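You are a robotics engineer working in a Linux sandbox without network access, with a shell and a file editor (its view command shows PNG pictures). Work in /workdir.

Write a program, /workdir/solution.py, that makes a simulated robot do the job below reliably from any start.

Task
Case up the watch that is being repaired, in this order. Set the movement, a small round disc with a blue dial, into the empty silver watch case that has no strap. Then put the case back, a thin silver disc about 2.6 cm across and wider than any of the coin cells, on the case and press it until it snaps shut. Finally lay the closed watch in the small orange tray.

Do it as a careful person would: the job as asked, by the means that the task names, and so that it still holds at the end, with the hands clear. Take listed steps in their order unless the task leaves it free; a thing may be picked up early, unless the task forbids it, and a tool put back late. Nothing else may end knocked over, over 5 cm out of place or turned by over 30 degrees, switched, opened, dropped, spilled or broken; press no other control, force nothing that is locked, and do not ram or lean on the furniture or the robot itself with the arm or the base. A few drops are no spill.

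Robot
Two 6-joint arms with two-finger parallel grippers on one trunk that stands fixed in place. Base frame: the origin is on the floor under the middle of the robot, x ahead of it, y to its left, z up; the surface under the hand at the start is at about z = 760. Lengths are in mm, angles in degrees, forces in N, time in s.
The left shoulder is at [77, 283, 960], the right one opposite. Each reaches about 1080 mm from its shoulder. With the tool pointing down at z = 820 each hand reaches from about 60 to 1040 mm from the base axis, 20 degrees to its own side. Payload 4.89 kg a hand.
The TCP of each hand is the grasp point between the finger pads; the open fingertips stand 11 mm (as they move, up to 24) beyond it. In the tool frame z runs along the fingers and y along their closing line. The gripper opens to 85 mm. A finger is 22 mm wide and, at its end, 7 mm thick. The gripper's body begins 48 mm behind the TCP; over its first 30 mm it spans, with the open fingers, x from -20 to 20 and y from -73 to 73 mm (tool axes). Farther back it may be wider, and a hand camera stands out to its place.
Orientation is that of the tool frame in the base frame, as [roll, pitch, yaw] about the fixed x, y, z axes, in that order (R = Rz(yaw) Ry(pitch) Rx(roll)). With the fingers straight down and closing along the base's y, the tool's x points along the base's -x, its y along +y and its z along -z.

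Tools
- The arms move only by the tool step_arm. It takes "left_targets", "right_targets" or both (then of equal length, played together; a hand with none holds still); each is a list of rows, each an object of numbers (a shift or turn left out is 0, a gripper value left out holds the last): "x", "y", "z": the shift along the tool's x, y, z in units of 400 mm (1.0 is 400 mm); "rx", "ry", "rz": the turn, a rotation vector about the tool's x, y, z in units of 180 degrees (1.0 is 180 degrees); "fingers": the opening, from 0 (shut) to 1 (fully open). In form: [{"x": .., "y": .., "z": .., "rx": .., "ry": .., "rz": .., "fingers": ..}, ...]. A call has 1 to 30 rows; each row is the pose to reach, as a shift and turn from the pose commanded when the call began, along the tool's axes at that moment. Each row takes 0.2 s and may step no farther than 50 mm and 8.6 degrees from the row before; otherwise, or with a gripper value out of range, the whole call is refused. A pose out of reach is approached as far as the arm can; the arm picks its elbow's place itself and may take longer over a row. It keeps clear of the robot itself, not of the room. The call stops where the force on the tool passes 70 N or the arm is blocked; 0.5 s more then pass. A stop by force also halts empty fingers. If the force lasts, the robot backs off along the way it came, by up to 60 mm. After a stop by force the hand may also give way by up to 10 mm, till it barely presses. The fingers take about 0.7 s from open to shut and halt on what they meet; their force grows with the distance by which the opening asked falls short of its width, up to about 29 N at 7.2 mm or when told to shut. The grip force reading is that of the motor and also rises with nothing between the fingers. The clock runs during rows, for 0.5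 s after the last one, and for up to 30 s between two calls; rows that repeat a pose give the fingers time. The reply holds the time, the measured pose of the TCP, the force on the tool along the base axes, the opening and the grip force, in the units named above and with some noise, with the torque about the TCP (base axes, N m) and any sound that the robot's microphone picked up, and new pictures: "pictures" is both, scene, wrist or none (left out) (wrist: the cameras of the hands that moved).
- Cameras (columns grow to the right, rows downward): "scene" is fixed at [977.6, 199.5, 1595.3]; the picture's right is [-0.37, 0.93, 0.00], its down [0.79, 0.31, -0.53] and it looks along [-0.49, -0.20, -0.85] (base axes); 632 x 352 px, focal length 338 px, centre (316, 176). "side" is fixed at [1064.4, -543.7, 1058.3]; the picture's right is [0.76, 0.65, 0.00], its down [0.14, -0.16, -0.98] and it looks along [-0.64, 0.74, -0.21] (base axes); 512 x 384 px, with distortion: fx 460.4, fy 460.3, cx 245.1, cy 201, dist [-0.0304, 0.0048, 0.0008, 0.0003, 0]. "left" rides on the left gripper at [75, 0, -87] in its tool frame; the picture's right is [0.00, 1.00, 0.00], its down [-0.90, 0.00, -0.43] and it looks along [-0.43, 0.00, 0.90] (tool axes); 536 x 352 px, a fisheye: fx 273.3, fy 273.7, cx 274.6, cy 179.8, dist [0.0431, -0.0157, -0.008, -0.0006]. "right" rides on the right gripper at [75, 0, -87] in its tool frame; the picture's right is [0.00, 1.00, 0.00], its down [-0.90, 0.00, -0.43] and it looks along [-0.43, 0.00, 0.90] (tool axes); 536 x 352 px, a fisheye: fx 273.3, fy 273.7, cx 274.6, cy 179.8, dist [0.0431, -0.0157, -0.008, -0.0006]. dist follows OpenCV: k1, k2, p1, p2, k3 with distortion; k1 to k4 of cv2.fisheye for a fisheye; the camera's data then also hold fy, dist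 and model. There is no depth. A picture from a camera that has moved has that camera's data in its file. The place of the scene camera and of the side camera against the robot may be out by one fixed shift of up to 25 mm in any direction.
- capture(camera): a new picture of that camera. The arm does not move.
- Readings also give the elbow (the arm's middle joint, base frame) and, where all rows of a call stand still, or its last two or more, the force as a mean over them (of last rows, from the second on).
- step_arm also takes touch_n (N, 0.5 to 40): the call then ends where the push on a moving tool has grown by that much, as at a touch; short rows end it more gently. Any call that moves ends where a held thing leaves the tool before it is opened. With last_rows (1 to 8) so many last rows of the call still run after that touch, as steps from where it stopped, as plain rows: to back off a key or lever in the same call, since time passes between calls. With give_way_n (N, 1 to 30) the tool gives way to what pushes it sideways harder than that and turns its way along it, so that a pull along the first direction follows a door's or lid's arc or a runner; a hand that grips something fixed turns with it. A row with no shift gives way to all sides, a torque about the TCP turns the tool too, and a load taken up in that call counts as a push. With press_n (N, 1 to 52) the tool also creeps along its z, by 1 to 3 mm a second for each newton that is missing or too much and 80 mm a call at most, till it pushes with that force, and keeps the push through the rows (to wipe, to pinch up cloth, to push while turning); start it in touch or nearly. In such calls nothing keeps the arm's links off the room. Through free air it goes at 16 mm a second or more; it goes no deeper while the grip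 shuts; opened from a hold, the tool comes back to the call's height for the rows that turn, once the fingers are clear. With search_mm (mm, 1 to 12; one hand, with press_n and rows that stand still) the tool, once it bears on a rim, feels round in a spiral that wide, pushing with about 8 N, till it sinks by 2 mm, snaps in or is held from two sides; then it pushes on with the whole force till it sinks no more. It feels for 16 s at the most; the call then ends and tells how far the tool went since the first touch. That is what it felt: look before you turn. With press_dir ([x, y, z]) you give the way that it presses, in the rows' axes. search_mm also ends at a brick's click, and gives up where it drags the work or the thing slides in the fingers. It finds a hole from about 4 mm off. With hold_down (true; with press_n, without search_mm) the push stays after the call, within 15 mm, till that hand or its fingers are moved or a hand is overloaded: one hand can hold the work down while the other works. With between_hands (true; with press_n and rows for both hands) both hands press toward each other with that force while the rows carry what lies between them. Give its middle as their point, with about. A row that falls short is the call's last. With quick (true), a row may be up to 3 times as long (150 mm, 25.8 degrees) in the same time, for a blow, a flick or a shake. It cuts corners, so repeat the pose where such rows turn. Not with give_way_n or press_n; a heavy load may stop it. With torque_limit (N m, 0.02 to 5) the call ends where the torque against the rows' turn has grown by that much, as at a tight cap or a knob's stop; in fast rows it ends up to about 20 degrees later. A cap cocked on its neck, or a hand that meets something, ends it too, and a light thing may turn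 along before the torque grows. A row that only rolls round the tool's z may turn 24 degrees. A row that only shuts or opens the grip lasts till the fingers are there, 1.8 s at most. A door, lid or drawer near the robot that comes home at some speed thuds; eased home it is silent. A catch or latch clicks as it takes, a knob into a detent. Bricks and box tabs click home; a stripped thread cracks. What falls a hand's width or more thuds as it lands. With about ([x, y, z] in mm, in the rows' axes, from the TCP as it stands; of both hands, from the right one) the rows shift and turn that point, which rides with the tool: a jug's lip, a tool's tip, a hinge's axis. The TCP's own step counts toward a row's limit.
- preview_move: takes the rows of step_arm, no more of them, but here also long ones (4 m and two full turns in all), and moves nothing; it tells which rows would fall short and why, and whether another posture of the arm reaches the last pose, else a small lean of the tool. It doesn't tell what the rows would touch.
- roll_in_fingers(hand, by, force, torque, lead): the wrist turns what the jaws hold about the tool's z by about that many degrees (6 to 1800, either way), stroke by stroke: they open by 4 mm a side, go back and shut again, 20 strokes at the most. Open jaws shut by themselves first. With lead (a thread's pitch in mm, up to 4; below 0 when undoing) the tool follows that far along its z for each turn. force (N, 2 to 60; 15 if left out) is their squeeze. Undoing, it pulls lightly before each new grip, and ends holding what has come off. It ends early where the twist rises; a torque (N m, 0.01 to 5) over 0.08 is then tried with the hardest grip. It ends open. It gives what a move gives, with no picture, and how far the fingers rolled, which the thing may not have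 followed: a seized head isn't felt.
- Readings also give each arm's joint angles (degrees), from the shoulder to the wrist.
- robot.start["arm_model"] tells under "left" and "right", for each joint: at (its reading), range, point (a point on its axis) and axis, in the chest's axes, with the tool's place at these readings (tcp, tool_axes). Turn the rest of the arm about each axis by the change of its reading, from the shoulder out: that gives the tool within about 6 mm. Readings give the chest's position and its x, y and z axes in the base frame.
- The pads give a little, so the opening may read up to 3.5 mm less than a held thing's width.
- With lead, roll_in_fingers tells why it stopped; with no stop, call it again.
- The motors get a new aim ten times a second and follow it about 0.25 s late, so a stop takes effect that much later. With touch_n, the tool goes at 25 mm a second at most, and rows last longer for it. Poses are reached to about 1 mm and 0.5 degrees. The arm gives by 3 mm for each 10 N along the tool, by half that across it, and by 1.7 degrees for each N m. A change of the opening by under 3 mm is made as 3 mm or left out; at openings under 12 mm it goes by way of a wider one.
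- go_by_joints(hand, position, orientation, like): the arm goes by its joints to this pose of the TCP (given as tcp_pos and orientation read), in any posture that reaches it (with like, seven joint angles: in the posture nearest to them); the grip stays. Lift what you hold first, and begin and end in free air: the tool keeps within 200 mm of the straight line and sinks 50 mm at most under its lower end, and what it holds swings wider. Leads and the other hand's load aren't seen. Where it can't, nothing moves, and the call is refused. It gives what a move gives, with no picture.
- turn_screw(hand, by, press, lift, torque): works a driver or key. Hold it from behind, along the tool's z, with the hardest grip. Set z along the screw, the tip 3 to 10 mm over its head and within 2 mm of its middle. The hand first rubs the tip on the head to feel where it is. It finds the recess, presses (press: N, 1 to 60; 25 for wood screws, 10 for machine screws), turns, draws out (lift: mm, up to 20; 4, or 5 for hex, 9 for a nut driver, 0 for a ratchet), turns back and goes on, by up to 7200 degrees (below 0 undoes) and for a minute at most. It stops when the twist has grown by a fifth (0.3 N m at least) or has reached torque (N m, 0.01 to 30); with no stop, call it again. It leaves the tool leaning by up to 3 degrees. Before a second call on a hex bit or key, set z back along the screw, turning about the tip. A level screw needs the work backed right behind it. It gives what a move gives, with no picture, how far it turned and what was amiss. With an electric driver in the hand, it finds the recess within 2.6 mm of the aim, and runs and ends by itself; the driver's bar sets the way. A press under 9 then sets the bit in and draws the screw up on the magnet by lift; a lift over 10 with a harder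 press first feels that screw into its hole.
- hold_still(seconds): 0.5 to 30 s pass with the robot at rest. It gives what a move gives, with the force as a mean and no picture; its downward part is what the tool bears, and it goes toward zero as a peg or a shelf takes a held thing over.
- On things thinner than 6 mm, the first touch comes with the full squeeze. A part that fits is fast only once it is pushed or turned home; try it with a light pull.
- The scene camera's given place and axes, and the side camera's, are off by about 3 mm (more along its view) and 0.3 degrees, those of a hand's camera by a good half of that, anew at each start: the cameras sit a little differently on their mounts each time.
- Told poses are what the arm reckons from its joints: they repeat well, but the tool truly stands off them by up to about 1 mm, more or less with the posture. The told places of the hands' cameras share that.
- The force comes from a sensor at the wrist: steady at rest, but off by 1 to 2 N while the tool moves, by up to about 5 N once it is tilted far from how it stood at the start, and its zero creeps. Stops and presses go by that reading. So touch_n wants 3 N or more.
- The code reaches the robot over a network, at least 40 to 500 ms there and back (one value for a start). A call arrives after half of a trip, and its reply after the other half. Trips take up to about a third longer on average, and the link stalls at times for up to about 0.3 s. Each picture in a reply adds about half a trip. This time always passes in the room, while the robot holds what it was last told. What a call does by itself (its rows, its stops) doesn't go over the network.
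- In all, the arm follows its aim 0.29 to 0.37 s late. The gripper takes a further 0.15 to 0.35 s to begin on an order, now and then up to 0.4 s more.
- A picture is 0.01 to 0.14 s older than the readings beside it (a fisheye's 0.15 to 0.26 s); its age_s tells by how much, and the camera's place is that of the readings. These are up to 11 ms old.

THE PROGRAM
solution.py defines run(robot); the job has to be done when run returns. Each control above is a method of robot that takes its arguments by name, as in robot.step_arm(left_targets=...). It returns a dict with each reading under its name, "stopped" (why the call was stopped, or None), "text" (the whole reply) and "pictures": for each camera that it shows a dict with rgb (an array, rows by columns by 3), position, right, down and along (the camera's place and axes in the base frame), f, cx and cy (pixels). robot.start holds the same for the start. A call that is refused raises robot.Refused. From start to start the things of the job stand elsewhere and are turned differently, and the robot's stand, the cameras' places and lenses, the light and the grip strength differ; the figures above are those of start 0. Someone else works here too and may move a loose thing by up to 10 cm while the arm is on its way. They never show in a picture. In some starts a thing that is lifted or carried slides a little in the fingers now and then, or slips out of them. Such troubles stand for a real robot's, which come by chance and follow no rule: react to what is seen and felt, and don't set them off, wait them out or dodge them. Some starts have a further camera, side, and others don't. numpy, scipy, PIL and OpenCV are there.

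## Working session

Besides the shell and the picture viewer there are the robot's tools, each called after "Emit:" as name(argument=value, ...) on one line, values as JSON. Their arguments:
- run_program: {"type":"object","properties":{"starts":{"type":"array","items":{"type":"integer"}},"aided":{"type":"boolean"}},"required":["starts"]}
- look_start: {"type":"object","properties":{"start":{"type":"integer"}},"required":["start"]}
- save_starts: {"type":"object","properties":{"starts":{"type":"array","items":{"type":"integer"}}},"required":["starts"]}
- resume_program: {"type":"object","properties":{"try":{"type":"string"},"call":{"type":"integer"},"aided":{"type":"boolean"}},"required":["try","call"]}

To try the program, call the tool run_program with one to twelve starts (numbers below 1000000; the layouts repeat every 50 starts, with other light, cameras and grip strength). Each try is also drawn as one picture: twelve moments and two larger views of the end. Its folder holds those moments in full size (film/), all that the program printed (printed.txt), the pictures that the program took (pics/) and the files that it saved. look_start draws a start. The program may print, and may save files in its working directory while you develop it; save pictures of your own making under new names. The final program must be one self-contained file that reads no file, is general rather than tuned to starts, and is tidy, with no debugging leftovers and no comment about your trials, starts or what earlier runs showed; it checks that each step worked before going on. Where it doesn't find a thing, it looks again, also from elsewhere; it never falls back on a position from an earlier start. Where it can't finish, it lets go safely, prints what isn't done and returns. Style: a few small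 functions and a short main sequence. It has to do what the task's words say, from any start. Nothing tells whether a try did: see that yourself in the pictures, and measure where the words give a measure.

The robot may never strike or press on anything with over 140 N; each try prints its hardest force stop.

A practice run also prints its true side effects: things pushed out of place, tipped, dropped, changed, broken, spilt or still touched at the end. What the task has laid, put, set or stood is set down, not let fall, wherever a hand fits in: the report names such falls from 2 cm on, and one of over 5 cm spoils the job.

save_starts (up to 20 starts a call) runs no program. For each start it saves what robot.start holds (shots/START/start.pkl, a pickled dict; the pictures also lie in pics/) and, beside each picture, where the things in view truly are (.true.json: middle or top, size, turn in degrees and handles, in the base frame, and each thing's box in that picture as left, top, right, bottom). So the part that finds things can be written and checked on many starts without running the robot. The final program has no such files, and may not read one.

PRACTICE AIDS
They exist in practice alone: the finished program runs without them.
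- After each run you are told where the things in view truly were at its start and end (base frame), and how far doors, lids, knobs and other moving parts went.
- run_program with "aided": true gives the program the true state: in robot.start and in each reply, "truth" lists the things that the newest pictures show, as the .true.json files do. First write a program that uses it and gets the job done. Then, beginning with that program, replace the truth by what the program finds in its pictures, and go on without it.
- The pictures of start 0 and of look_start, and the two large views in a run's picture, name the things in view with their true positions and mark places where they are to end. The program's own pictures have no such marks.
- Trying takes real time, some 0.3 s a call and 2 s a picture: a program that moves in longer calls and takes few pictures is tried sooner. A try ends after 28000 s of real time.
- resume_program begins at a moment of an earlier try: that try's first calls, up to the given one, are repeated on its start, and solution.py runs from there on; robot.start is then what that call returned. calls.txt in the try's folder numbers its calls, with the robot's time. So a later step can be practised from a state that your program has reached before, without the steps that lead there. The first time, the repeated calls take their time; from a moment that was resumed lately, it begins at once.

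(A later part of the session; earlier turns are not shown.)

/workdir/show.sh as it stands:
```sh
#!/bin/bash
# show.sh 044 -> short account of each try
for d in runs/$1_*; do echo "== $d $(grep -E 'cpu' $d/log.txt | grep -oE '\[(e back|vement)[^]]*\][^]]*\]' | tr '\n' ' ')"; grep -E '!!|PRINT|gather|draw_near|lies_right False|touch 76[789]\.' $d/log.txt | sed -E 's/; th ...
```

Emit:
run_program(starts=[18,25,28,29,30,31,33,34,36,38], aided=true)

```text
start 18: the program ran to its end; ended at 510 s after 327 calls; force stops 1, the hardest at 70 N; side effects: none; picture: runs/051_start18/film.png
truly, at the start (base frame, mm): watch movement middle [809.0, 5.0, 762.0], turned -133.0 degrees; watch case well top [468.0, 172.0, 763.0], turned -81.0 degrees; watch case middle [468.0, 172.0, 763.0], turned -3.0 degrees; orange parts tray top [443.0, -286.0, 763.0], turned 138.0 degrees; lid middle [816.0, 389.0, 968.0], turned 70.0 degrees; press lever middle [739.0, 216.0, 850.0], turned to 0.0 degrees (shut -59.0, open 7.0); drink bottle middle [816.0, 389.0, 866.0], turned 70.0 degrees; resin watch short strap middle [818.0, 338.0, 796.0], turned to 0.0 degrees (shut -10.0, open 80.0); mobile phone middle [761.0, 178.0, 826.0], turned 51.0 degrees; parts bag middle [732.0, 289.0, 765.0], its own corners [[759.0, 275.0, 763.0], [756.0, 307.0, 765.0], [708.0, 304.0, 766.0], [709.0, 272.0, 767.0]], 100% lying open; spare movement middle [737.0, 288.0, 762.0], turned 91.0 degrees; clear bag middle [741.0, 365.0, 767.0], its own corners [[771.0, 300.0, 763.0], [813.0, 357.0, 765.0], [712.0, 429.0, 767.0], [671.0, 370.0, 768.0]], 100% lying open; eyeglass loupe middle [550.0, -250.0, 776.0], turned 90.0 degrees; steel watch head middle [760.0, 348.0, 764.0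], turned 54.0 degrees; stand clip middle [769.0, 258.0, 770.0], turned 40.0 degrees; leather strap end middle [704.0, 343.0, 762.0], turned to 0.0 degrees (shut -70.0, open 70.0)
truly, at the end (base frame, mm): watch movement middle [442.0, -286.0, 769.0], turned -71.0 degrees; watch case well top [442.0, -286.0, 767.0], turned -35.0 degrees; watch case middle [442.0, -286.0, 767.0], turned 43.0 degrees; orange parts tray top [443.0, -286.0, 763.0], turned 139.0 degrees; lid middle [515.0, -425.0, 970.0], turned 90.0 degrees; lid middle [817.0, -334.0, 860.0], turned 170.0 degrees; water bottle middle [515.0, -425.0, 866.0], turned 90.0 degrees; case back middle [442.0, -286.0, 772.0], turned 86.0 degrees; eyeglass loupe middle [550.0, -250.0, 776.0], turned 90.0 degrees; parts tray middle [443.0, -286.0, 769.0], turned 135.0 degrees; small spray bottle trigger middle [773.0, -698.0, 940.0], turned to -0.0 degrees (shut 0.0, open 20.0); movement holder middle [525.0, -185.0, 765.0], turned 90.0 degrees; scent bottle middle [740.0, -334.0, 809.0], turned 85.0 degrees; oil bottle middle [817.0, -334.0, 811.0], turned 170.0 degrees; button cell middle [674.0, -469.0, 765.0], turned 10.0 degrees; brown watch short strap middle [774.0, -418.0, 762.0], turned to -0.0 degrees (shut -100.0, open 35.0)
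truly, parts that move: press lever turns from -59 (shut) to 7 (open) degrees: 0 at the start, 0 to 0 on the way, 0 at the end; resin watch short strap turns from -10 (shut) to 80 (open) degrees: 0 at the start, 0 to 0 on the way, 0 at the end; leather strap end turns from -70 (shut) to 70 (open) degrees: 0 at the start, 0 to 0 on the way, 0 at the end; resin watch long strap turns from -10 (shut) to 80 (open) degrees: -0 at the start, -0 to -0 on the way, -0 at the end; press ram slides from -14 (shut) to 2 (open) mm: 0 at the start, 0 to 0 on the way, 0 at the end; black watch short strap turns from -100 (shut) to 35 (open) degrees: 0.6 at the start, 0.6 to 0.6 on the way, 0.6 at the end; clove pack lid turns from 0 (shut) to 130 (open) degrees: 0 at the start, 0 to 0 on the way, 0 at the end; mint pack lid turns from 0 (shut) to 130 (open) degrees: -0 at the start, -0 to -0 on the way, -0 at the end
268 Trouble: the watch case slipped out of the fingers.
327 The closed watch lies in the tray.

start 25: the program ran to its end; ended at 504 s after 263 calls; force stops 0; side effects: none; picture: runs/051_start25/film.png
truly, at the start (base frame, mm): watch movement middle [812.0, 52.0, 762.0], turned 90.0 degrees; watch case well top [269.0, 59.0, 763.0], turned -33.0 degrees; watch case middle [269.0, 59.0, 763.0], turned 45.0 degrees; orange parts tray top [387.0, 31.0, 763.0], turned 123.0 degrees; lid middle [817.0, -284.0, 860.0], turned 170.0 degrees; lid middle [622.0, 488.0, 801.0], turned 76.0 degrees; lid middle [816.0, 439.0, 968.0], turned 70.0 degrees; lid middle [515.0, -375.0, 970.0], turned 90.0 degrees; scent bottle middle [740.0, -284.0, 809.0], turned 85.0 degrees; display stand middle [697.0, -125.0, 794.0], turned 52.0 degrees; clear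 tub middle [622.0, 488.0, 781.0], turned 76.0 degrees; tape roll middle [683.0, -98.0, 784.0], turned 90.0 degrees; oil bottle middle [817.0, -284.0, 811.0], turned 170.0 degrees; frosted cap middle [794.0, -254.0, 772.0], turned 90.0 degrees; worn strap middle [660.0, 447.0, 761.0], turned 79.0 degrees; worn strap end middle [666.0, 478.0, 761.0], turned to -0.1 degrees (shut -70.0, open 70.0)
truly, at the end (base frame, mm): watch movement middle [387.0, 31.0, 769.0], turned 139.0 degrees; watch case well top [387.0, 31.0, 767.0], turned -53.0 degrees; watch case middle [387.0, 31.0, 767.0], turned 25.0 degrees; orange parts tray top [387.0, 31.0, 763.0], turned 123.0 degrees; lid middle [515.0, -375.0, 970.0], turned 90.0 degrees; small spray bottle trigger middle [773.0, -648.0, 940.0], turned to -0.0 degrees (shut 0.0, open 20.0); case back middle [387.0, 31.0, 772.0], turned 27.0 degrees; lid middle [817.0, -284.0, 860.0], turned 170.0 degrees; parts tray middle [387.0, 31.0, 769.0], turned 119.0 degrees; bar box lid middle [529.0, 50.0, 777.0], turned to -0.0 degrees (shut 0.0, open 170.0); spring bar box middle [528.0, 50.0, 768.0], turned 90.0 degrees; small spray bottle middle [742.0, -648.0, 872.0], turned 180.0 degrees; water bottle middle [515.0, -375.0, 866.0], turned 90.0 degrees; scent bottle middle [740.0, -284.0, 809.0], turned 85.0 degrees; red watch short strap middle [774.0, -413.0, 762.0], turned to -0.0 degrees (shut -100.0, open 35.0); black watch short strap middle [567.0, -42.0, 762.0], turned to 0.6 degrees (shut -100.0, open 35.0)
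truly, parts that move: worn strap end turns from -70 (shut) to 70 (open) degrees: -0.1 at the start, -0.1 to -0.1 on the way, -0.1 at the end; blue watch long strap turns from -100 (shut) to 35 (open) degrees: -0.1 at the start, -0.1 to -0.1 on the way, -0.1 at the end; mint pack lid turns from 0 (shut) to 130 (open) degrees: -0 at the start, -0 to -0 on the way, -0 at the end; press lever turns from -59 (shut) to 7 (open) degrees: 0 at the start, 0 to 0 on the way, 0 at the end; clove pack lid turns from 0 (shut) to 130 (open) degrees: 0 at the start, 0 to 0 on the way, 0 at the end; resin watch short strap turns from -10 (shut) to 80 (open) degrees: 0 at the start, 0 to 0 on the way, 0 at the end; black watch short strap turns from -100 (shut) to 35 (open) degrees: 0.6 at the start, 0.6 to 0.6 on the way, 0.6 at the end; resin watch long strap turns from -10 (shut) to 80 (open) degrees: -0 at the start, -0 to -0 on the way, -0 at the end
263 The closed watch lies in the tray.

start 28: the program ran to its end; ended at 506 s after 325 calls; force stops 2, the hardest at 70 N; side effects: none; picture: runs/051_start28/film.png
truly, at the start (base frame, mm): watch movement middle [867.0, 59.0, 762.0], turned 90.0 degrees; watch case well top [498.0, 233.0, 763.0], turned 79.0 degrees; watch case middle [498.0, 233.0, 763.0], turned 157.0 degrees; orange parts tray top [362.0, -286.0, 763.0], turned -30.0 degrees; lid middle [866.0, 389.0, 968.0], turned 70.0 degrees; display stand middle [747.0, -175.0, 794.0], turned 52.0 degrees; tape roll middle [733.0, -148.0, 784.0], turned 90.0 degrees; lid middle [565.0, -425.0, 970.0], turned 90.0 degrees; eyeglass loupe middle [600.0, -250.0, 776.0], turned 90.0 degrees; lid middle [672.0, 438.0, 801.0], turned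 76.0 degrees; movement holder middle [575.0, -185.0, 765.0], turned 90.0 degrees; press lever middle [789.0, 216.0, 850.0], turned to 0.0 degrees (shut -59.0, open 7.0); drink bottle middle [866.0, 389.0, 866.0], turned 70.0 degrees; black chronograph middle [674.0, -81.0, 766.0], turned 99.0 degrees; black watch short strap middle [617.0, -92.0, 762.0], turned to 0.6 degrees (shut -100.0, open 35.0); scent bottle middle [790.0, -334.0, 809.0], turned 85.0 degrees
truly, at the end (base frame, mm): watch movement middle [360.0, -290.0, 768.0], turned 77.0 degrees; watch case well top [360.0, -290.0, 767.0], turned 158.0 degrees; watch case middle [360.0, -290.0, 767.0], turned -124.0 degrees; orange parts tray top [362.0, -286.0, 763.0], turned -30.0 degrees; lid middle [565.0, -425.0, 970.0], turned 90.0 degrees; case back middle [360.0, -290.0, 772.0], turned 177.0 degrees; parts tray middle [362.0, -286.0, 769.0], turned -34.0 degrees; water bottle middle [565.0, -425.0, 866.0], turned 90.0 degrees; lid middle [867.0, -334.0, 860.0], turned 170.0 degrees; movement holder middle [575.0, -185.0, 765.0], turned 90.0 degrees; eyeglass loupe middle [600.0, -250.0, 776.0], turned 90.0 degrees; small spray bottle trigger middle [823.0, -698.0, 940.0], turned to -0.0 degrees (shut 0.0, open 20.0); scent bottle middle [790.0, -334.0, 809.0], turned 85.0 degrees; coin cell middle [666.0, -469.0, 766.0], turned -150.0 degrees; oil bottle middle [867.0, -334.0, 811.0], turned 170.0 degrees; coin cell middle [695.0, -500.0, 765.0], turned -110.0 degrees
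truly, parts that move: press lever turns from -59 (shut) to 7 (open) degrees: 0 at the start, 0 to 0 on the way, 0 at the end; black watch short strap turns from -100 (shut) to 35 (open) degrees: 0.6 at the start, 0.6 to 0.6 on the way, 0.6 at the end; leather strap middle turns from -70 (shut) to 70 (open) degrees: 0 at the start, 0 to 0 on the way, 0 at the end; mint pack lid turns from 0 (shut) to 130 (open) degrees: -0 at the start, -0 to -0 on the way, -0 at the end; clove pack lid turns from 0 (shut) to 130 (open) degrees: 0 at the start, 0 to 0 on the way, 0 at the end; black watch long strap turns from -100 (shut) to 35 (open) degrees: -0.3 at the start, -0.3 to -0.3 on the way, -0.3 at the end; bar box lid turns from 0 (shut) to 170 (open) degrees: -0 at the start, -0 to -0 on the way, -0 at the end; worn strap end turns from -70 (shut) to 70 (open) degrees: -0.1 at the start, -0.1 to -0.1 on the way, -0.1 at the end
325 The closed watch lies in the tray.

start 29: the program ran to its end; ended at 368 s after 258 calls; force stops 0; side effects: none; picture: runs/051_start29/film.png
truly, at the start (base frame, mm): watch movement middle [817.0, 59.0, 762.0], turned 90.0 degrees; watch case well top [370.0, -90.0, 763.0], turned -12.0 degrees; watch case middle [370.0, -90.0, 763.0], turned 66.0 degrees; orange parts tray top [421.0, -164.0, 763.0], turned 174.0 degrees; lid middle [515.0, -425.0, 970.0], turned 90.0 degrees; press lever middle [739.0, 216.0, 850.0], turned to 0.0 degrees (shut -59.0, open 7.0); lid middle [816.0, 389.0, 968.0], turned 70.0 degrees; eyeglass loupe middle [550.0, -250.0, 776.0], turned 90.0 degrees; display stand middle [697.0, -175.0, 794.0], turned 52.0 degrees; tape roll middle [683.0, -148.0, 784.0], turned 90.0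 degrees; scent bottle middle [740.0, -334.0, 809.0], turned 85.0 degrees; water bottle middle [515.0, -425.0, 866.0], turned 90.0 degrees; movement holder middle [525.0, -185.0, 765.0], turned 90.0 degrees; lid middle [817.0, -334.0, 860.0], turned 170.0 degrees; mobile phone middle [761.0, 178.0, 826.0], turned 51.0 degrees; press ram middle [705.0, 174.0, 801.0], slid to 0.0 (shut -14.0, open 2.0)
truly, at the end (base frame, mm): watch movement middle [422.0, -164.0, 768.0], turned -153.0 degrees; watch case well top [422.0, -164.0, 767.0], turned 2.0 degrees; watch case middle [422.0, -164.0, 767.0], turned 80.0 degrees; orange parts tray top [421.0, -164.0, 763.0], turned 174.0 degrees; lid middle [515.0, -425.0, 970.0], turned 90.0 degrees; lid middle [817.0, -334.0, 860.0], turned 170.0 degrees; case back middle [422.0, -164.0, 772.0], turned 82.0 degrees; parts tray middle [421.0, -164.0, 769.0], turned 170.0 degrees; small spray bottle trigger middle [773.0, -698.0, 940.0], turned to -0.0 degrees (shut 0.0, open 20.0); movement holder middle [525.0, -185.0, 765.0], turned 90.0 degrees; scent bottle middle [740.0, -334.0, 809.0], turned 85.0 degrees; bar box lid middle [529.0, 0.0, 777.0], turned to -0.0 degrees (shut 0.0, open 170.0); oil bottle middle [817.0, -334.0, 811.0], turned 170.0 degrees; black watch short strap middle [567.0, -92.0, 762.0], turned to 0.6 degrees (shut -100.0, open 35.0); water bottle middle [515.0, -425.0, 866.0], turned 90.0 degrees; spring bar box middle [528.0, 0.0, 768.0], turned 90.0 degrees
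truly, parts that move: press lever turns from -59 (shut) to 7 (open) degrees: 0 at the start, 0 to 0 on the way, 0 at the end; press ram slides from -14 (shut) to 2 (open) mm: 0 at the start, 0 to 0 on the way, 0 at the end; cell box lid turns from 0 (shut) to 150 (open) degrees: -0 at the start, -0 to -0 on the way, -0 at the end; worn strap end turns from -70 (shut) to 70 (open) degrees: -0 at the start, -0 to -0 on the way, -0 at the end; resin watch short strap turns from -10 (shut) to 80 (open) degrees: 0 at the start, 0 to 0 on the way, 0 at the end; clove pack lid turns from 0 (shut) to 130 (open) degrees: 0 at the start, 0 to 0 on the way, 0 at the end; mint pack lid turns from 0 (shut) to 130 (open) degrees: -0 at the start, -0 to -0 on the way, -0 at the end; black watch long strap turns from -100 (shut) to 35 (open) degrees: -0.3 at the start, -0.3 to -0.3 on the way, -0.3 at the end
258 The closed watch lies in the tray.

start 30: the program ran to its end; ended at 420 s after 258 calls; force stops 1, the hardest at 70 N; side effects: none; picture: runs/051_start30/film.png
truly, at the start (base frame, mm): watch movement middle [808.0, 77.0, 762.0], turned -3.0 degrees; watch case well top [437.0, 115.0, 763.0], turned -165.0 degrees; watch case middle [437.0, 115.0, 763.0], turned -87.0 degrees; orange parts tray top [302.0, -118.0, 763.0], turned 14.0 degrees; lid middle [816.0, 439.0, 968.0], turned 70.0 degrees; lid middle [817.0, -284.0, 860.0], turned 170.0 degrees; lid middle [622.0, 488.0, 801.0], turned 76.0 degrees; scent bottle middle [740.0, -284.0, 809.0], turned 85.0 degrees; display stand middle [697.0, -125.0, 794.0], turned 52.0 degrees; lid middle [515.0, -375.0, 970.0], turned 90.0 degrees; clear tub middle [622.0, 488.0, 781.0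], turned 76.0 degrees; drink bottle middle [816.0, 439.0, 866.0], turned 70.0 degrees; tape roll middle [683.0, -98.0, 784.0], turned 90.0 degrees; oil bottle middle [817.0, -284.0, 811.0], turned 170.0 degrees; leather strap middle [655.0, 412.0, 762.0], turned 158.0 degrees; worn strap middle [660.0, 447.0, 761.0], turned 79.0 degrees
truly, at the end (base frame, mm): watch movement middle [301.0, -121.0, 768.0], turned -58.0 degrees; watch case well top [301.0, -121.0, 767.0], turned -157.0 degrees; watch case middle [301.0, -121.0, 767.0], turned -79.0 degrees; orange parts tray top [302.0, -118.0, 763.0], turned 15.0 degrees; case back middle [301.0, -121.0, 772.0], turned 105.0 degrees; parts tray middle [302.0, -118.0, 769.0], turned 11.0 degrees; lid middle [515.0, -375.0, 970.0], turned 90.0 degrees; small spray bottle trigger middle [773.0, -648.0, 940.0], turned to -0.0 degrees (shut 0.0, open 20.0); lid middle [817.0, -284.0, 860.0], turned 170.0 degrees; movement holder middle [525.0, -135.0, 765.0], turned 90.0 degrees; eyeglass loupe middle [550.0, -200.0, 776.0], turned 90.0 degrees; water bottle middle [515.0, -375.0, 866.0], turned 90.0 degrees; small spray bottle middle [742.0, -648.0, 872.0], turned -180.0 degrees; scent bottle middle [740.0, -284.0, 809.0], turned 85.0 degrees; red watch short strap middle [774.0, -413.0, 762.0], turned to -0.0 degrees (shut -100.0, open 35.0); oil bottle middle [817.0, -284.0, 811.0], turned 170.0 degrees
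truly, parts that move: worn strap end turns from -70 (shut) to 70 (open) degrees: -0.1 at the start, -0.1 to -0.1 on the way, -0.1 at the end; leather strap middle turns from -70 (shut) to 70 (open) degrees: 0 at the start, 0 to 0 on the way, 0 at the end; press lever turns from -59 (shut) to 7 (open) degrees: 0 at the start, 0 to 0 on the way, 0 at the end; mint pack lid turns from 0 (shut) to 130 (open) degrees: -0 at the start, -0 to -0 on the way, -0 at the end; clove pack lid turns from 0 (shut) to 130 (open) degrees: 0 at the start, 0 to 0 on the way, 0 at the end; resin watch short strap turns from -10 (shut) to 80 (open) degrees: 0 at the start, 0 to 0 on the way, 0 at the end; black watch short strap turns from -100 (shut) to 35 (open) degrees: 0.6 at the start, 0.6 to 0.6 on the way, 0.6 at the end; resin watch long strap turns from -10 (shut) to 80 (open) degrees: -0 at the start, -0 to -0 on the way, -0 at the end
258 The closed watch lies in the tray.

start 31: the program ran to its end; ended at 649 s after 423 calls; force stops 0; side effects: none; picture: runs/051_start31/film.png
truly, at the start (base frame, mm): watch movement middle [867.0, 109.0, 762.0], turned 90.0 degrees; watch case well top [469.0, 133.0, 763.0], turned -96.0 degrees; watch case middle [469.0, 133.0, 763.0], turned -18.0 degrees; orange parts tray top [346.0, -9.0, 763.0], turned -12.0 degrees; tape roll middle [733.0, -98.0, 784.0], turned 90.0 degrees; black watch short strap middle [617.0, -42.0, 762.0], turned to 0.6 degrees (shut -100.0, open 35.0); black chronograph middle [674.0, -31.0, 766.0], turned 99.0 degrees; display stand middle [747.0, -125.0, 794.0], turned 52.0 degrees; movement holder middle [575.0, -135.0, 765.0], turned 90.0 degrees; lid middle [672.0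, 488.0, 801.0], turned 76.0 degrees; eyeglass loupe middle [600.0, -200.0, 776.0], turned 90.0 degrees; mesh strap middle [742.0, -29.0, 764.0], turned 70.0 degrees; black watch long strap middle [747.0, -21.0, 762.0], turned to -0.3 degrees (shut -100.0, open 35.0); bar box lid middle [579.0, 50.0, 777.0], turned to -0.0 degrees (shut 0.0, open 170.0); clear tub middle [672.0, 488.0, 781.0], turned 76.0 degrees; strap buckle middle [716.0, 30.0, 764.0], turned 100.0 degrees
truly, at the end (base frame, mm): watch movement middle [346.0, -9.0, 768.0], turned -154.0 degrees; watch case well top [346.0, -9.0, 767.0], turned -1.0 degrees; watch case middle [346.0, -9.0, 767.0], turned 77.0 degrees; orange parts tray top [346.0, -9.0, 763.0], turned -12.0 degrees; lid middle [565.0, -375.0, 970.0], turned 90.0 degrees; small spray bottle trigger middle [823.0, -648.0, 940.0], turned to -0.0 degrees (shut 0.0, open 20.0); case back middle [346.0, -9.0, 772.0], turned 96.0 degrees; parts tray middle [346.0, -9.0, 769.0], turned -16.0 degrees; water bottle middle [565.0, -375.0, 866.0], turned 90.0 degrees; lid middle [867.0, -284.0, 860.0], turned 170.0 degrees; tester arm middle [597.0, -535.0, 819.0], turned to -0.0 degrees (shut 0.0, open 36.0); small spray bottle middle [792.0, -648.0, 872.0], turned 180.0 degrees; coin cell middle [695.0, -450.0, 765.0], turned -110.0 degrees; coin cell middle [666.0, -450.0, 766.0], turned 170.0 degrees; cell tray middle [680.0, -435.0, 765.0], turned 90.0 degrees; plastic beaker middle [565.0, -460.0, 815.0], turned 90.0 degrees
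truly, parts that move: black watch short strap turns from -100 (shut) to 35 (open) degrees: 0.6 at the start, 0.6 to 0.6 on the way, 0.6 at the end; black watch long strap turns from -100 (shut) to 35 (open) degrees: -0.3 at the start, -0.3 to -0.3 on the way, -0.3 at the end; bar box lid turns from 0 (shut) to 170 (open) degrees: -0 at the start, -0 to -0 on the way, -0 at the end; blue watch long strap turns from -100 (shut) to 35 (open) degrees: -0.1 at the start, -0.1 to -0.1 on the way, -0.1 at the end; worn strap end turns from -70 (shut) to 70 (open) degrees: -0.1 at the start, -0.1 to -0.1 on the way, -0.1 at the end; leather strap middle turns from -70 (shut) to 70 (open) degrees: 0 at the start, 0 to 0 on the way, 0 at the end; worn strap end turns from -70 (shut) to 70 (open) degrees: -0 at the start, -0 to -0 on the way, -0 at the end; rose watch short strap turns from -100 (shut) to 35 (open) degrees: -0 at the start, -0 to -0 on the way, -0 at the end
259 Trouble: the back did not snap shut.
423 The closed watch lies in the tray.

start 33: the program ran to its end; ended at 420 s after 269 calls; force stops 0; side effects: none; picture: runs/051_start33/film.png
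truly, at the start (base frame, mm): watch movement middle [817.0, 159.0, 762.0], turned 90.0 degrees; watch case well top [431.0, 119.0, 763.0], turned 4.0 degrees; watch case middle [431.0, 119.0, 763.0], turned 82.0 degrees; orange parts tray top [273.0, 20.0, 763.0], turned 126.0 degrees; lid middle [515.0, -325.0, 970.0], turned 90.0 degrees; lid middle [622.0, 538.0, 801.0], turned 76.0 degrees; lid middle [816.0, 489.0, 968.0], turned 70.0 degrees; eyeglass loupe middle [550.0, -150.0, 776.0], turned 90.0 degrees; movement holder middle [525.0, -85.0, 765.0], turned 90.0 degrees; clear tub middle [622.0, 538.0, 781.0], turned 76.0 degrees; tape roll middle [683.0, -48.0, 784.0], turned 90.0 degrees; black watch short strap middle [567.0, 8.0, 762.0], turned to 0.6 degrees (shut -100.0, open 35.0); blue watch long strap middle [526.0, 444.0, 762.0], turned to -0.1 degrees (shut -100.0, open 35.0); display stand middle [697.0, -75.0, 794.0], turned 52.0 degrees; black chronograph middle [624.0, 19.0, 766.0], turned 99.0 degrees; water bottle middle [515.0, -325.0, 866.0], turned 90.0 degrees
truly, at the end (base frame, mm): watch movement middle [272.0, 20.0, 769.0], turned 157.0 degrees; watch case well top [272.0, 20.0, 767.0], turned -46.0 degrees; watch case middle [272.0, 20.0, 767.0], turned 32.0 degrees; orange parts tray top [273.0, 20.0, 763.0], turned 126.0 degrees; small spray bottle trigger middle [773.0, -598.0, 940.0], turned to -0.0 degrees (shut 0.0, open 20.0); lid middle [515.0, -325.0, 970.0], turned 90.0 degrees; case back middle [272.0, 20.0, 772.0], turned 44.0 degrees; parts tray middle [273.0, 20.0, 769.0], turned 122.0 degrees; small spray bottle middle [742.0, -598.0, 872.0], turned 180.0 degrees; lid middle [817.0, -234.0, 860.0], turned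 170.0 degrees; tester arm middle [547.0, -485.0, 819.0], turned to -0.0 degrees (shut 0.0, open 36.0); polishing cloth middle [691.0, -497.0, 763.0], its own corners [[750.0, -553.0, 763.0], [743.0, -444.0, 765.0], [635.0, -443.0, 764.0], [641.0, -552.0, 764.0]], 100% lying open; coin cell middle [645.0, -400.0, 765.0], turned -110.0 degrees; red watch short strap middle [774.0, -363.0, 762.0], turned to -0.0 degrees (shut -100.0, open 35.0); water bottle middle [515.0, -325.0, 866.0], turned 90.0 degrees; coin cell middle [616.0, -400.0, 766.0], turned 170.0 degrees
truly, parts that move: black watch short strap turns from -100 (shut) to 35 (open) degrees: 0.6 at the start, 0.6 to 0.6 on the way, 0.6 at the end; blue watch long strap turns from -100 (shut) to 35 (open) degrees: -0.1 at the start, -0.1 to -0.1 on the way, -0.1 at the end; worn strap end turns from -70 (shut) to 70 (open) degrees: -0.1 at the start, -0.1 to -0.1 on the way, -0.1 at the end; press lever turns from -59 (shut) to 7 (open) degrees: 0 at the start, 0 to 0 on the way, 0 at the end; resin watch short strap turns from -10 (shut) to 80 (open) degrees: 0 at the start, 0 to 0 on the way, 0 at the end; mint pack lid turns from 0 (shut) to 130 (open) degrees: -0 at the start, -0 to -0 on the way, -0 at the end; clove pack lid turns from 0 (shut) to 130 (open) degrees: 0 at the start, 0 to 0 on the way, 0 at the end; resin watch long strap turns from -10 (shut) to 80 (open) degrees: -0 at the start, -0 to -0 on the way, -0 at the end
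269 The closed watch lies in the tray.

start 34: the program ran to its end; ended at 427 s after 281 calls; force stops 0; side effects: none; picture: runs/051_start34/film.png
truly, at the start (base frame, mm): watch movement middle [861.0, 88.0, 762.0], turned -112.0 degrees; watch case well top [352.0, -50.0, 763.0], turned -40.0 degrees; watch case middle [352.0, -50.0, 763.0], turned 38.0 degrees; orange parts tray top [429.0, 17.0, 763.0], turned -164.0 degrees; movement holder middle [575.0, -135.0, 765.0], turned 90.0 degrees; eyeglass loupe middle [600.0, -200.0, 776.0], turned 90.0 degrees; black watch short strap middle [617.0, -42.0, 762.0], turned to 0.6 degrees (shut -100.0, open 35.0); stopped watch middle [570.0, 330.0, 765.0], turned 176.0 degrees; bar box lid middle [579.0, 50.0, 777.0], turned to -0.0 degrees (shut 0.0, open 170.0); blue watch short strap middle [568.0, 277.0, 762.0], turned to -0.0 degrees (shut -100.0, open 35.0); blue watch long strap middle [576.0, 394.0, 762.0], turned to -0.1 degrees (shut -100.0, open 35.0); black chronograph middle [674.0, -31.0, 766.0], turned 99.0 degrees; spring bar box middle [578.0, 50.0, 768.0], turned 90.0 degrees; tape roll middle [733.0, -98.0, 784.0], turned 90.0 degrees; case back middle [415.0, 220.0, 771.0], turned 90.0 degrees; lid middle [565.0, -375.0, 970.0], turned 90.0 degrees
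truly, at the end (base frame, mm): watch movement middle [430.0, 15.0, 768.0], turned -174.0 degrees; watch case well top [430.0, 15.0, 767.0], turned -159.0 degrees; watch case middle [430.0, 15.0, 767.0], turned -81.0 degrees; orange parts tray top [429.0, 17.0, 763.0], turned -164.0 degrees; lid middle [565.0, -375.0, 970.0], turned 90.0 degrees; small spray bottle trigger middle [823.0, -648.0, 940.0], turned to -0.0 degrees (shut 0.0, open 20.0); case back middle [430.0, 15.0, 772.0], turned -43.0 degrees; parts tray middle [429.0, 17.0, 769.0], turned -168.0 degrees; water bottle middle [565.0, -375.0, 866.0], turned 90.0 degrees; lid middle [867.0, -284.0, 860.0], turned 170.0 degrees; tester arm middle [597.0, -535.0, 819.0], turned to -0.0 degrees (shut 0.0, open 36.0); bar box lid middle [579.0, 50.0, 777.0], turned to -0.0 degrees (shut 0.0, open 170.0); small spray bottle middle [792.0, -648.0, 872.0], turned -180.0 degrees; short spring bar middle [583.0, 13.0, 765.0], turned 74.0 degrees; coin cell middle [695.0, -450.0, 765.0], turned -110.0 degrees; spring bar box middle [578.0, 50.0, 768.0], turned 90.0 degrees
truly, parts that move: black watch short strap turns from -100 (shut) to 35 (open) degrees: 0.6 at the start, 0.6 to 0.6 on the way, 0.6 at the end; bar box lid turns from 0 (shut) to 170 (open) degrees: -0 at the start, -0 to -0 on the way, -0 at the end; blue watch short strap turns from -100 (shut) to 35 (open) degrees: -0 at the start, -0 to -0 on the way, -0 at the end; blue watch long strap turns from -100 (shut) to 35 (open) degrees: -0.1 at the start, -0.1 to -0.1 on the way, -0.1 at the end; press lever turns from -59 (shut) to 7 (open) degrees: 0 at the start, 0 to 0 on the way, 0 at the end; mint pack lid turns from 0 (shut) to 130 (open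) degrees: -0 at the start, -0 to -0 on the way, -0 at the end; clove pack lid turns from 0 (shut) to 130 (open) degrees: 0 at the start, 0 to 0 on the way, 0 at the end; resin watch short strap turns from -10 (shut) to 80 (open) degrees: 0 at the start, 0 to 0 on the way, 0 at the end
281 The closed watch lies in the tray.

start 36: the program ran to its end; ended at 451 s after 272 calls; force stops 0; side effects: none; picture: runs/051_start36/film.png
truly, at the start (base frame, mm): watch movement middle [811.0, 32.0, 762.0], turned 144.0 degrees; watch case well top [378.0, -54.0, 763.0], turned -115.0 degrees; watch case middle [378.0, -54.0, 763.0], turned -37.0 degrees; orange parts tray top [419.0, -279.0, 763.0], turned 58.0 degrees; lid middle [515.0, -425.0, 970.0], turned 90.0 degrees; eyeglass loupe middle [550.0, -250.0, 776.0], turned 90.0 degrees; press lever middle [739.0, 216.0, 850.0], turned to 0.0 degrees (shut -59.0, open 7.0); movement holder middle [525.0, -185.0, 765.0], turned 90.0 degrees; water bottle middle [515.0, -425.0, 866.0], turned 90.0 degrees; cell box lid middle [656.0, 166.0, 781.0], turned to -0.0 degrees (shut 0.0, open 150.0); press ram middle [705.0, 174.0, 801.0], slid to 0.0 (shut -14.0, open 2.0); blue watch short strap middle [518.0, 227.0, 762.0], turned to -0.0 degrees (shut -100.0, open 35.0); stopped watch middle [520.0, 280.0, 765.0], turned 176.0 degrees; parts tray middle [419.0, -279.0, 769.0], turned 54.0 degrees; black watch short strap middle [567.0, -92.0, 762.0], turned to 0.6 degrees (shut -100.0, open 35.0); mobile phone middle [761.0, 178.0, 826.0], turned 51.0 degrees
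truly, at the end (base frame, mm): watch movement middle [418.0, -280.0, 769.0], turned 119.0 degrees; watch case well top [418.0, -280.0, 767.0], turned -114.0 degrees; watch case middle [418.0, -280.0, 767.0], turned -36.0 degrees; orange parts tray top [419.0, -279.0, 763.0], turned 58.0 degrees; lid middle [515.0, -425.0, 970.0], turned 90.0 degrees; water bottle middle [515.0, -425.0, 866.0], turned 90.0 degrees; lid middle [817.0, -334.0, 860.0], turned 170.0 degrees; case back middle [418.0, -280.0, 772.0], turned 140.0 degrees; parts tray middle [419.0, -279.0, 769.0], turned 54.0 degrees; eyeglass loupe middle [550.0, -250.0, 776.0], turned 90.0 degrees; small spray bottle trigger middle [773.0, -698.0, 940.0], turned to -0.0 degrees (shut 0.0, open 20.0); movement holder middle [525.0, -185.0, 765.0], turned 90.0 degrees; scent bottle middle [740.0, -334.0, 809.0], turned 85.0 degrees; oil bottle middle [817.0, -334.0, 811.0], turned 170.0 degrees; plastic beaker middle [515.0, -510.0, 815.0], turned 90.0 degrees; brown watch short strap middle [774.0, -418.0, 762.0], turned to -0.0 degrees (shut -100.0, open 35.0)
truly, parts that move: press lever turns from -59 (shut) to 7 (open) degrees: 0 at the start, 0 to 0 on the way, 0 at the end; cell box lid turns from 0 (shut) to 150 (open) degrees: -0 at the start, -0 to -0 on the way, -0 at the end; press ram slides from -14 (shut) to 2 (open) mm: 0 at the start, 0 to 0 on the way, 0 at the end; blue watch short strap turns from -100 (shut) to 35 (open) degrees: -0 at the start, -0 to -0 on the way, -0 at the end; black watch short strap turns from -100 (shut) to 35 (open) degrees: 0.6 at the start, 0.6 to 0.6 on the way, 0.6 at the end; resin watch short strap turns from -10 (shut) to 80 (open) degrees: 0 at the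 start, 0 to 0 on the way, 0 at the end; clove pack lid turns from 0 (shut) to 130 (open) degrees: 0 at the start, 0 to 0 on the way, 0 at the end; mint pack lid turns from 0 (shut) to 130 (open) degrees: -0 at the start, -0 to -0 on the way, -0 at the end
272 The closed watch lies in the tray.

start 38: the program ran to its end; ended at 501 s after 306 calls; force stops 1, the hardest at 70 N; side effects: none; picture: runs/051_start38/film.png
truly, at the start (base frame, mm): watch movement middle [817.0, 59.0, 762.0], turned 90.0 degrees; watch case well top [392.0, -59.0, 763.0], turned 67.0 degrees; watch case middle [392.0, -59.0, 763.0], turned 145.0 degrees; orange parts tray top [421.0, -334.0, 763.0], turned 110.0 degrees; lid middle [816.0, 389.0, 968.0], turned 70.0 degrees; press lever middle [738.0, 217.0, 850.0], turned to 0.0 degrees (shut -59.0, open 7.0); lid middle [817.0, -333.0, 860.0], turned 170.0 degrees; scent bottle middle [740.0, -334.0, 809.0], turned 85.0 degrees; lid middle [515.0, -425.0, 970.0], turned 90.0 degrees; mobile phone middle [761.0, 179.0, 826.0], turned 51.0 degrees; drink bottle middle [816.0, 389.0, 866.0], turned 70.0 degrees; oil bottle middle [817.0, -333.0, 811.0], turned 170.0 degrees; display stand middle [697.0, -174.0, 794.0], turned 52.0 degrees; case press middle [719.0, 191.0, 808.0], turned 52.0 degrees; water bottle middle [515.0, -425.0, 866.0], turned 90.0 degrees; press ram middle [705.0, 174.0, 801.0], slid to 0.0 (shut -14.0, open 2.0)
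truly, at the end (base frame, mm): watch movement middle [421.0, -333.0, 769.0], turned 147.0 degrees; watch case well top [421.0, -333.0, 767.0], turned 123.0 degrees; watch case middle [421.0, -333.0, 767.0], turned -159.0 degrees; orange parts tray top [421.0, -334.0, 763.0], turned 110.0 degrees; lid middle [515.0, -425.0, 970.0], turned 90.0 degrees; water bottle middle [515.0, -425.0, 866.0], turned 90.0 degrees; lid middle [817.0, -333.0, 860.0], turned 170.0 degrees; case back middle [421.0, -333.0, 772.0], turned 148.0 degrees; parts tray middle [421.0, -334.0, 769.0], turned 106.0 degrees; eyeglass loupe middle [550.0, -250.0, 776.0], turned 90.0 degrees; small spray bottle trigger middle [773.0, -698.0, 940.0], turned to -0.0 degrees (shut 0.0, open 20.0); movement holder middle [525.0, -185.0, 765.0], turned 90.0 degrees; scent bottle middle [740.0, -334.0, 809.0], turned 85.0 degrees; oil bottle middle [817.0, -333.0, 811.0], turned 170.0 degrees; plastic beaker middle [515.0, -510.0, 815.0], turned 90.0 degrees; brown watch short strap middle [774.0, -417.0, 762.0], turned to -0.0 degrees (shut -100.0, open 35.0)
truly, parts that move: press lever turns from -59 (shut) to 7 (open) degrees: 0 at the start, 0 to 0 on the way, 0 at the end; press ram slides from -14 (shut) to 2 (open) mm: 0 at the start, 0 to 0 on the way, 0 at the end; resin watch short strap turns from -10 (shut) to 80 (open) degrees: 0 at the start, 0 to 0 on the way, 0 at the end; worn strap end turns from -70 (shut) to 70 (open) degrees: -0 at the start, -0 to -0 on the way, -0 at the end; clove pack lid turns from 0 (shut) to 130 (open) degrees: 0 at the start, 0 to 0 on the way, 0 at the end; mint pack lid turns from 0 (shut) to 130 (open) degrees: -0 at the start, -0 to -0 on the way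, -0 at the end; black watch long strap turns from -100 (shut) to 35 (open) degrees: -0.3 at the start, -0.3 to -0.3 on the way, -0.3 at the end; black watch short strap turns from -100 (shut) to 35 (open) degrees: 0.6 at the start, 0.6 to 0.6 on the way, 0.6 at the end
249 Trouble: the watch case slipped out of the fingers.
306 The closed watch lies in the tray.
```

```bash
cd /workdir; ./show.sh 051
```

```text
== runs/051_start18 [vement [442.0, -286.0, 769.0] y-71.0 t6] [e back [442.0, -286.0, 772.0] y86.0 t0] 
216 touch 769.52|221 !! None ['heard: snap'] [470.1, 171.0, 792.0] [728.9, -440.4, 1100.5]|223 !! None ['heard: pop'] [469.8, 171.1, 792.8] [729.6, -440.0, 1100.3]|229 touch 769.39|234 !!  (left hand): the force on the tool passed its limit at 70 N (the readings ['heard: snap'] [469.3, 172.3, 792.3] [729.6, -440.2, 1100.0]|242 touch 768.42|267 !!  (left hand): the held thing left the tool  [] [462.2, 39.1, 811.5] [729.9, -440.1, 1100.0]|268 PRINT Trouble: the watch case slipped out of the fingers.|327 PRINT The closed watch lies in the tray.|
== runs/051_start25 [vement [387.0, 31.0, 769.0] y139.0 t6] [e back [387.0, 31.0, 772.0] y27.0 t0] 
213 touch 769.11|218 !! None ['heard: snap'] [271.7, 56.3, 791.3] [729.4, -440.1, 1099.7]|226 touch 767.73|263 PRINT The closed watch lies in the tray.|
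== runs/051_start28 [e back [360.0, -290.0, 772.0] y177.0 t0] [vement [360.0, -290.0, 768.0] y77.0 t3] 
159 draw_near [952.  21.] -> [877.9   54.14] left [878.4  54.  825.2] [179.9, 0.1, 155.7]|249 touch 768.26|250 !!  (left hand): the force on the tool passed its limit at 70 N (the readings [] [495.8, 232.6, 791.7] [730.3, -439.6, 1099.5]|253 !! None ['heard: snap'] [496.0, 232.6, 791.2] [729.5, -439.6, 1099.9]|254 !!  (left hand): the force on the tool passed its limit at 70 N (the readings [] [498.3, 231.9, 791.7] [730.3, -439.4, 1099.4]|259 touch 767.60|272 touch 767.59|285 touch 767.62|325 PRINT The closed watch lies in the tray.|
== runs/051_start29 [vement [422.0, -164.0, 768.0] y-153.0 t5] [e back [422.0, -164.0, 772.0] y82.0 t0] 
147 touch 767.14|208 touch 769.85|213 !! None ['heard: snap'] [371.4, -91.2, 792.0] [729.2, -439.9, 1100.2]|221 touch 768.32|258 PRINT The closed watch lies in the tray.|
== runs/051_start30 [vement [301.0, -121.0, 768.0] y-58.0 t4] [e back [301.0, -121.0, 772.0] y105.0 t0] 
147 touch 767.02|207 touch 769.36|211 !!  (left hand): the force on the tool passed its limit at 70 N (the readings ['heard: snap'] [439.2, 113.7, 791.8] [729.9, -440.1, 1099.8]|219 touch 768.22|258 PRINT The closed watch lies in the tray.|
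== runs/051_start31 [vement [346.0, -9.0, 768.0] y-154.0 t5] [e back [346.0, -9.0, 772.0] y96.0 t0] 
213 touch 769.48|229 touch 769.39|259 gather case back|259 PRINT Trouble: the back did not snap shut.|274 touch 769.08|278 !! None ['heard: snap'] [470.4, 131.7, 791.9] [728.3, -439.4, 1099.9]|286 touch 768.28|299 touch 767.97|423 PRINT The closed watch lies in the tray.|
== runs/051_start33 [vement [272.0, 20.0, 769.0] y157.0 t6] [e back [272.0, 20.0, 772.0] y44.0 t0] 
147 touch 767.09|219 touch 769.46|223 !! None ['heard: snap'] [432.2, 118.7, 792.0] [729.4, -439.7, 1100.4]|231 touch 768.41|269 PRINT The closed watch lies in the tray.|
== runs/051_start34 [vement [430.0, 15.0, 768.0] y-174.0 t3] [e back [430.0, 15.0, 772.0] y-43.0 t0] 
219 touch 769.01|223 !! None ['heard: snap'] [354.1, -52.8, 791.4] [729.5, -440.0, 1100.0]|231 touch 768.17|244 touch 768.00|281 PRINT The closed watch lies in the tray.|
== runs/051_start36 [vement [418.0, -280.0, 769.0] y119.0 t6] [e back [418.0, -280.0, 772.0] y140.0 t0] 
221 touch 768.83|225 !! None ['heard: snap'] [377.9, -55.9, 791.1] [729.6, -439.0, 1100.5]|233 touch 767.41|272 PRINT The closed watch lies in the tray.|
== runs/051_start38 [e back [421.0, -333.0, 772.0] y148.0 t0] [vement [421.0, -333.0, 769.0] y147.0 t6] 
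211 touch 769.43|215 !!  (left hand): the force on the tool passed its limit at 70 N (the readings ['heard: snap'] [395.0, -58.9, 792.0] [730.7, -438.4, 1099.4]|223 touch 768.30|248 !!  (left hand): the held thing left the tool [] [413.9, -238.2, 811.1] [730.7, -438.4, 1099.4]|249 PRINT Trouble: the watch case slipped out of the fingers.|306 PRINT The closed watch lies in the tray.|
```

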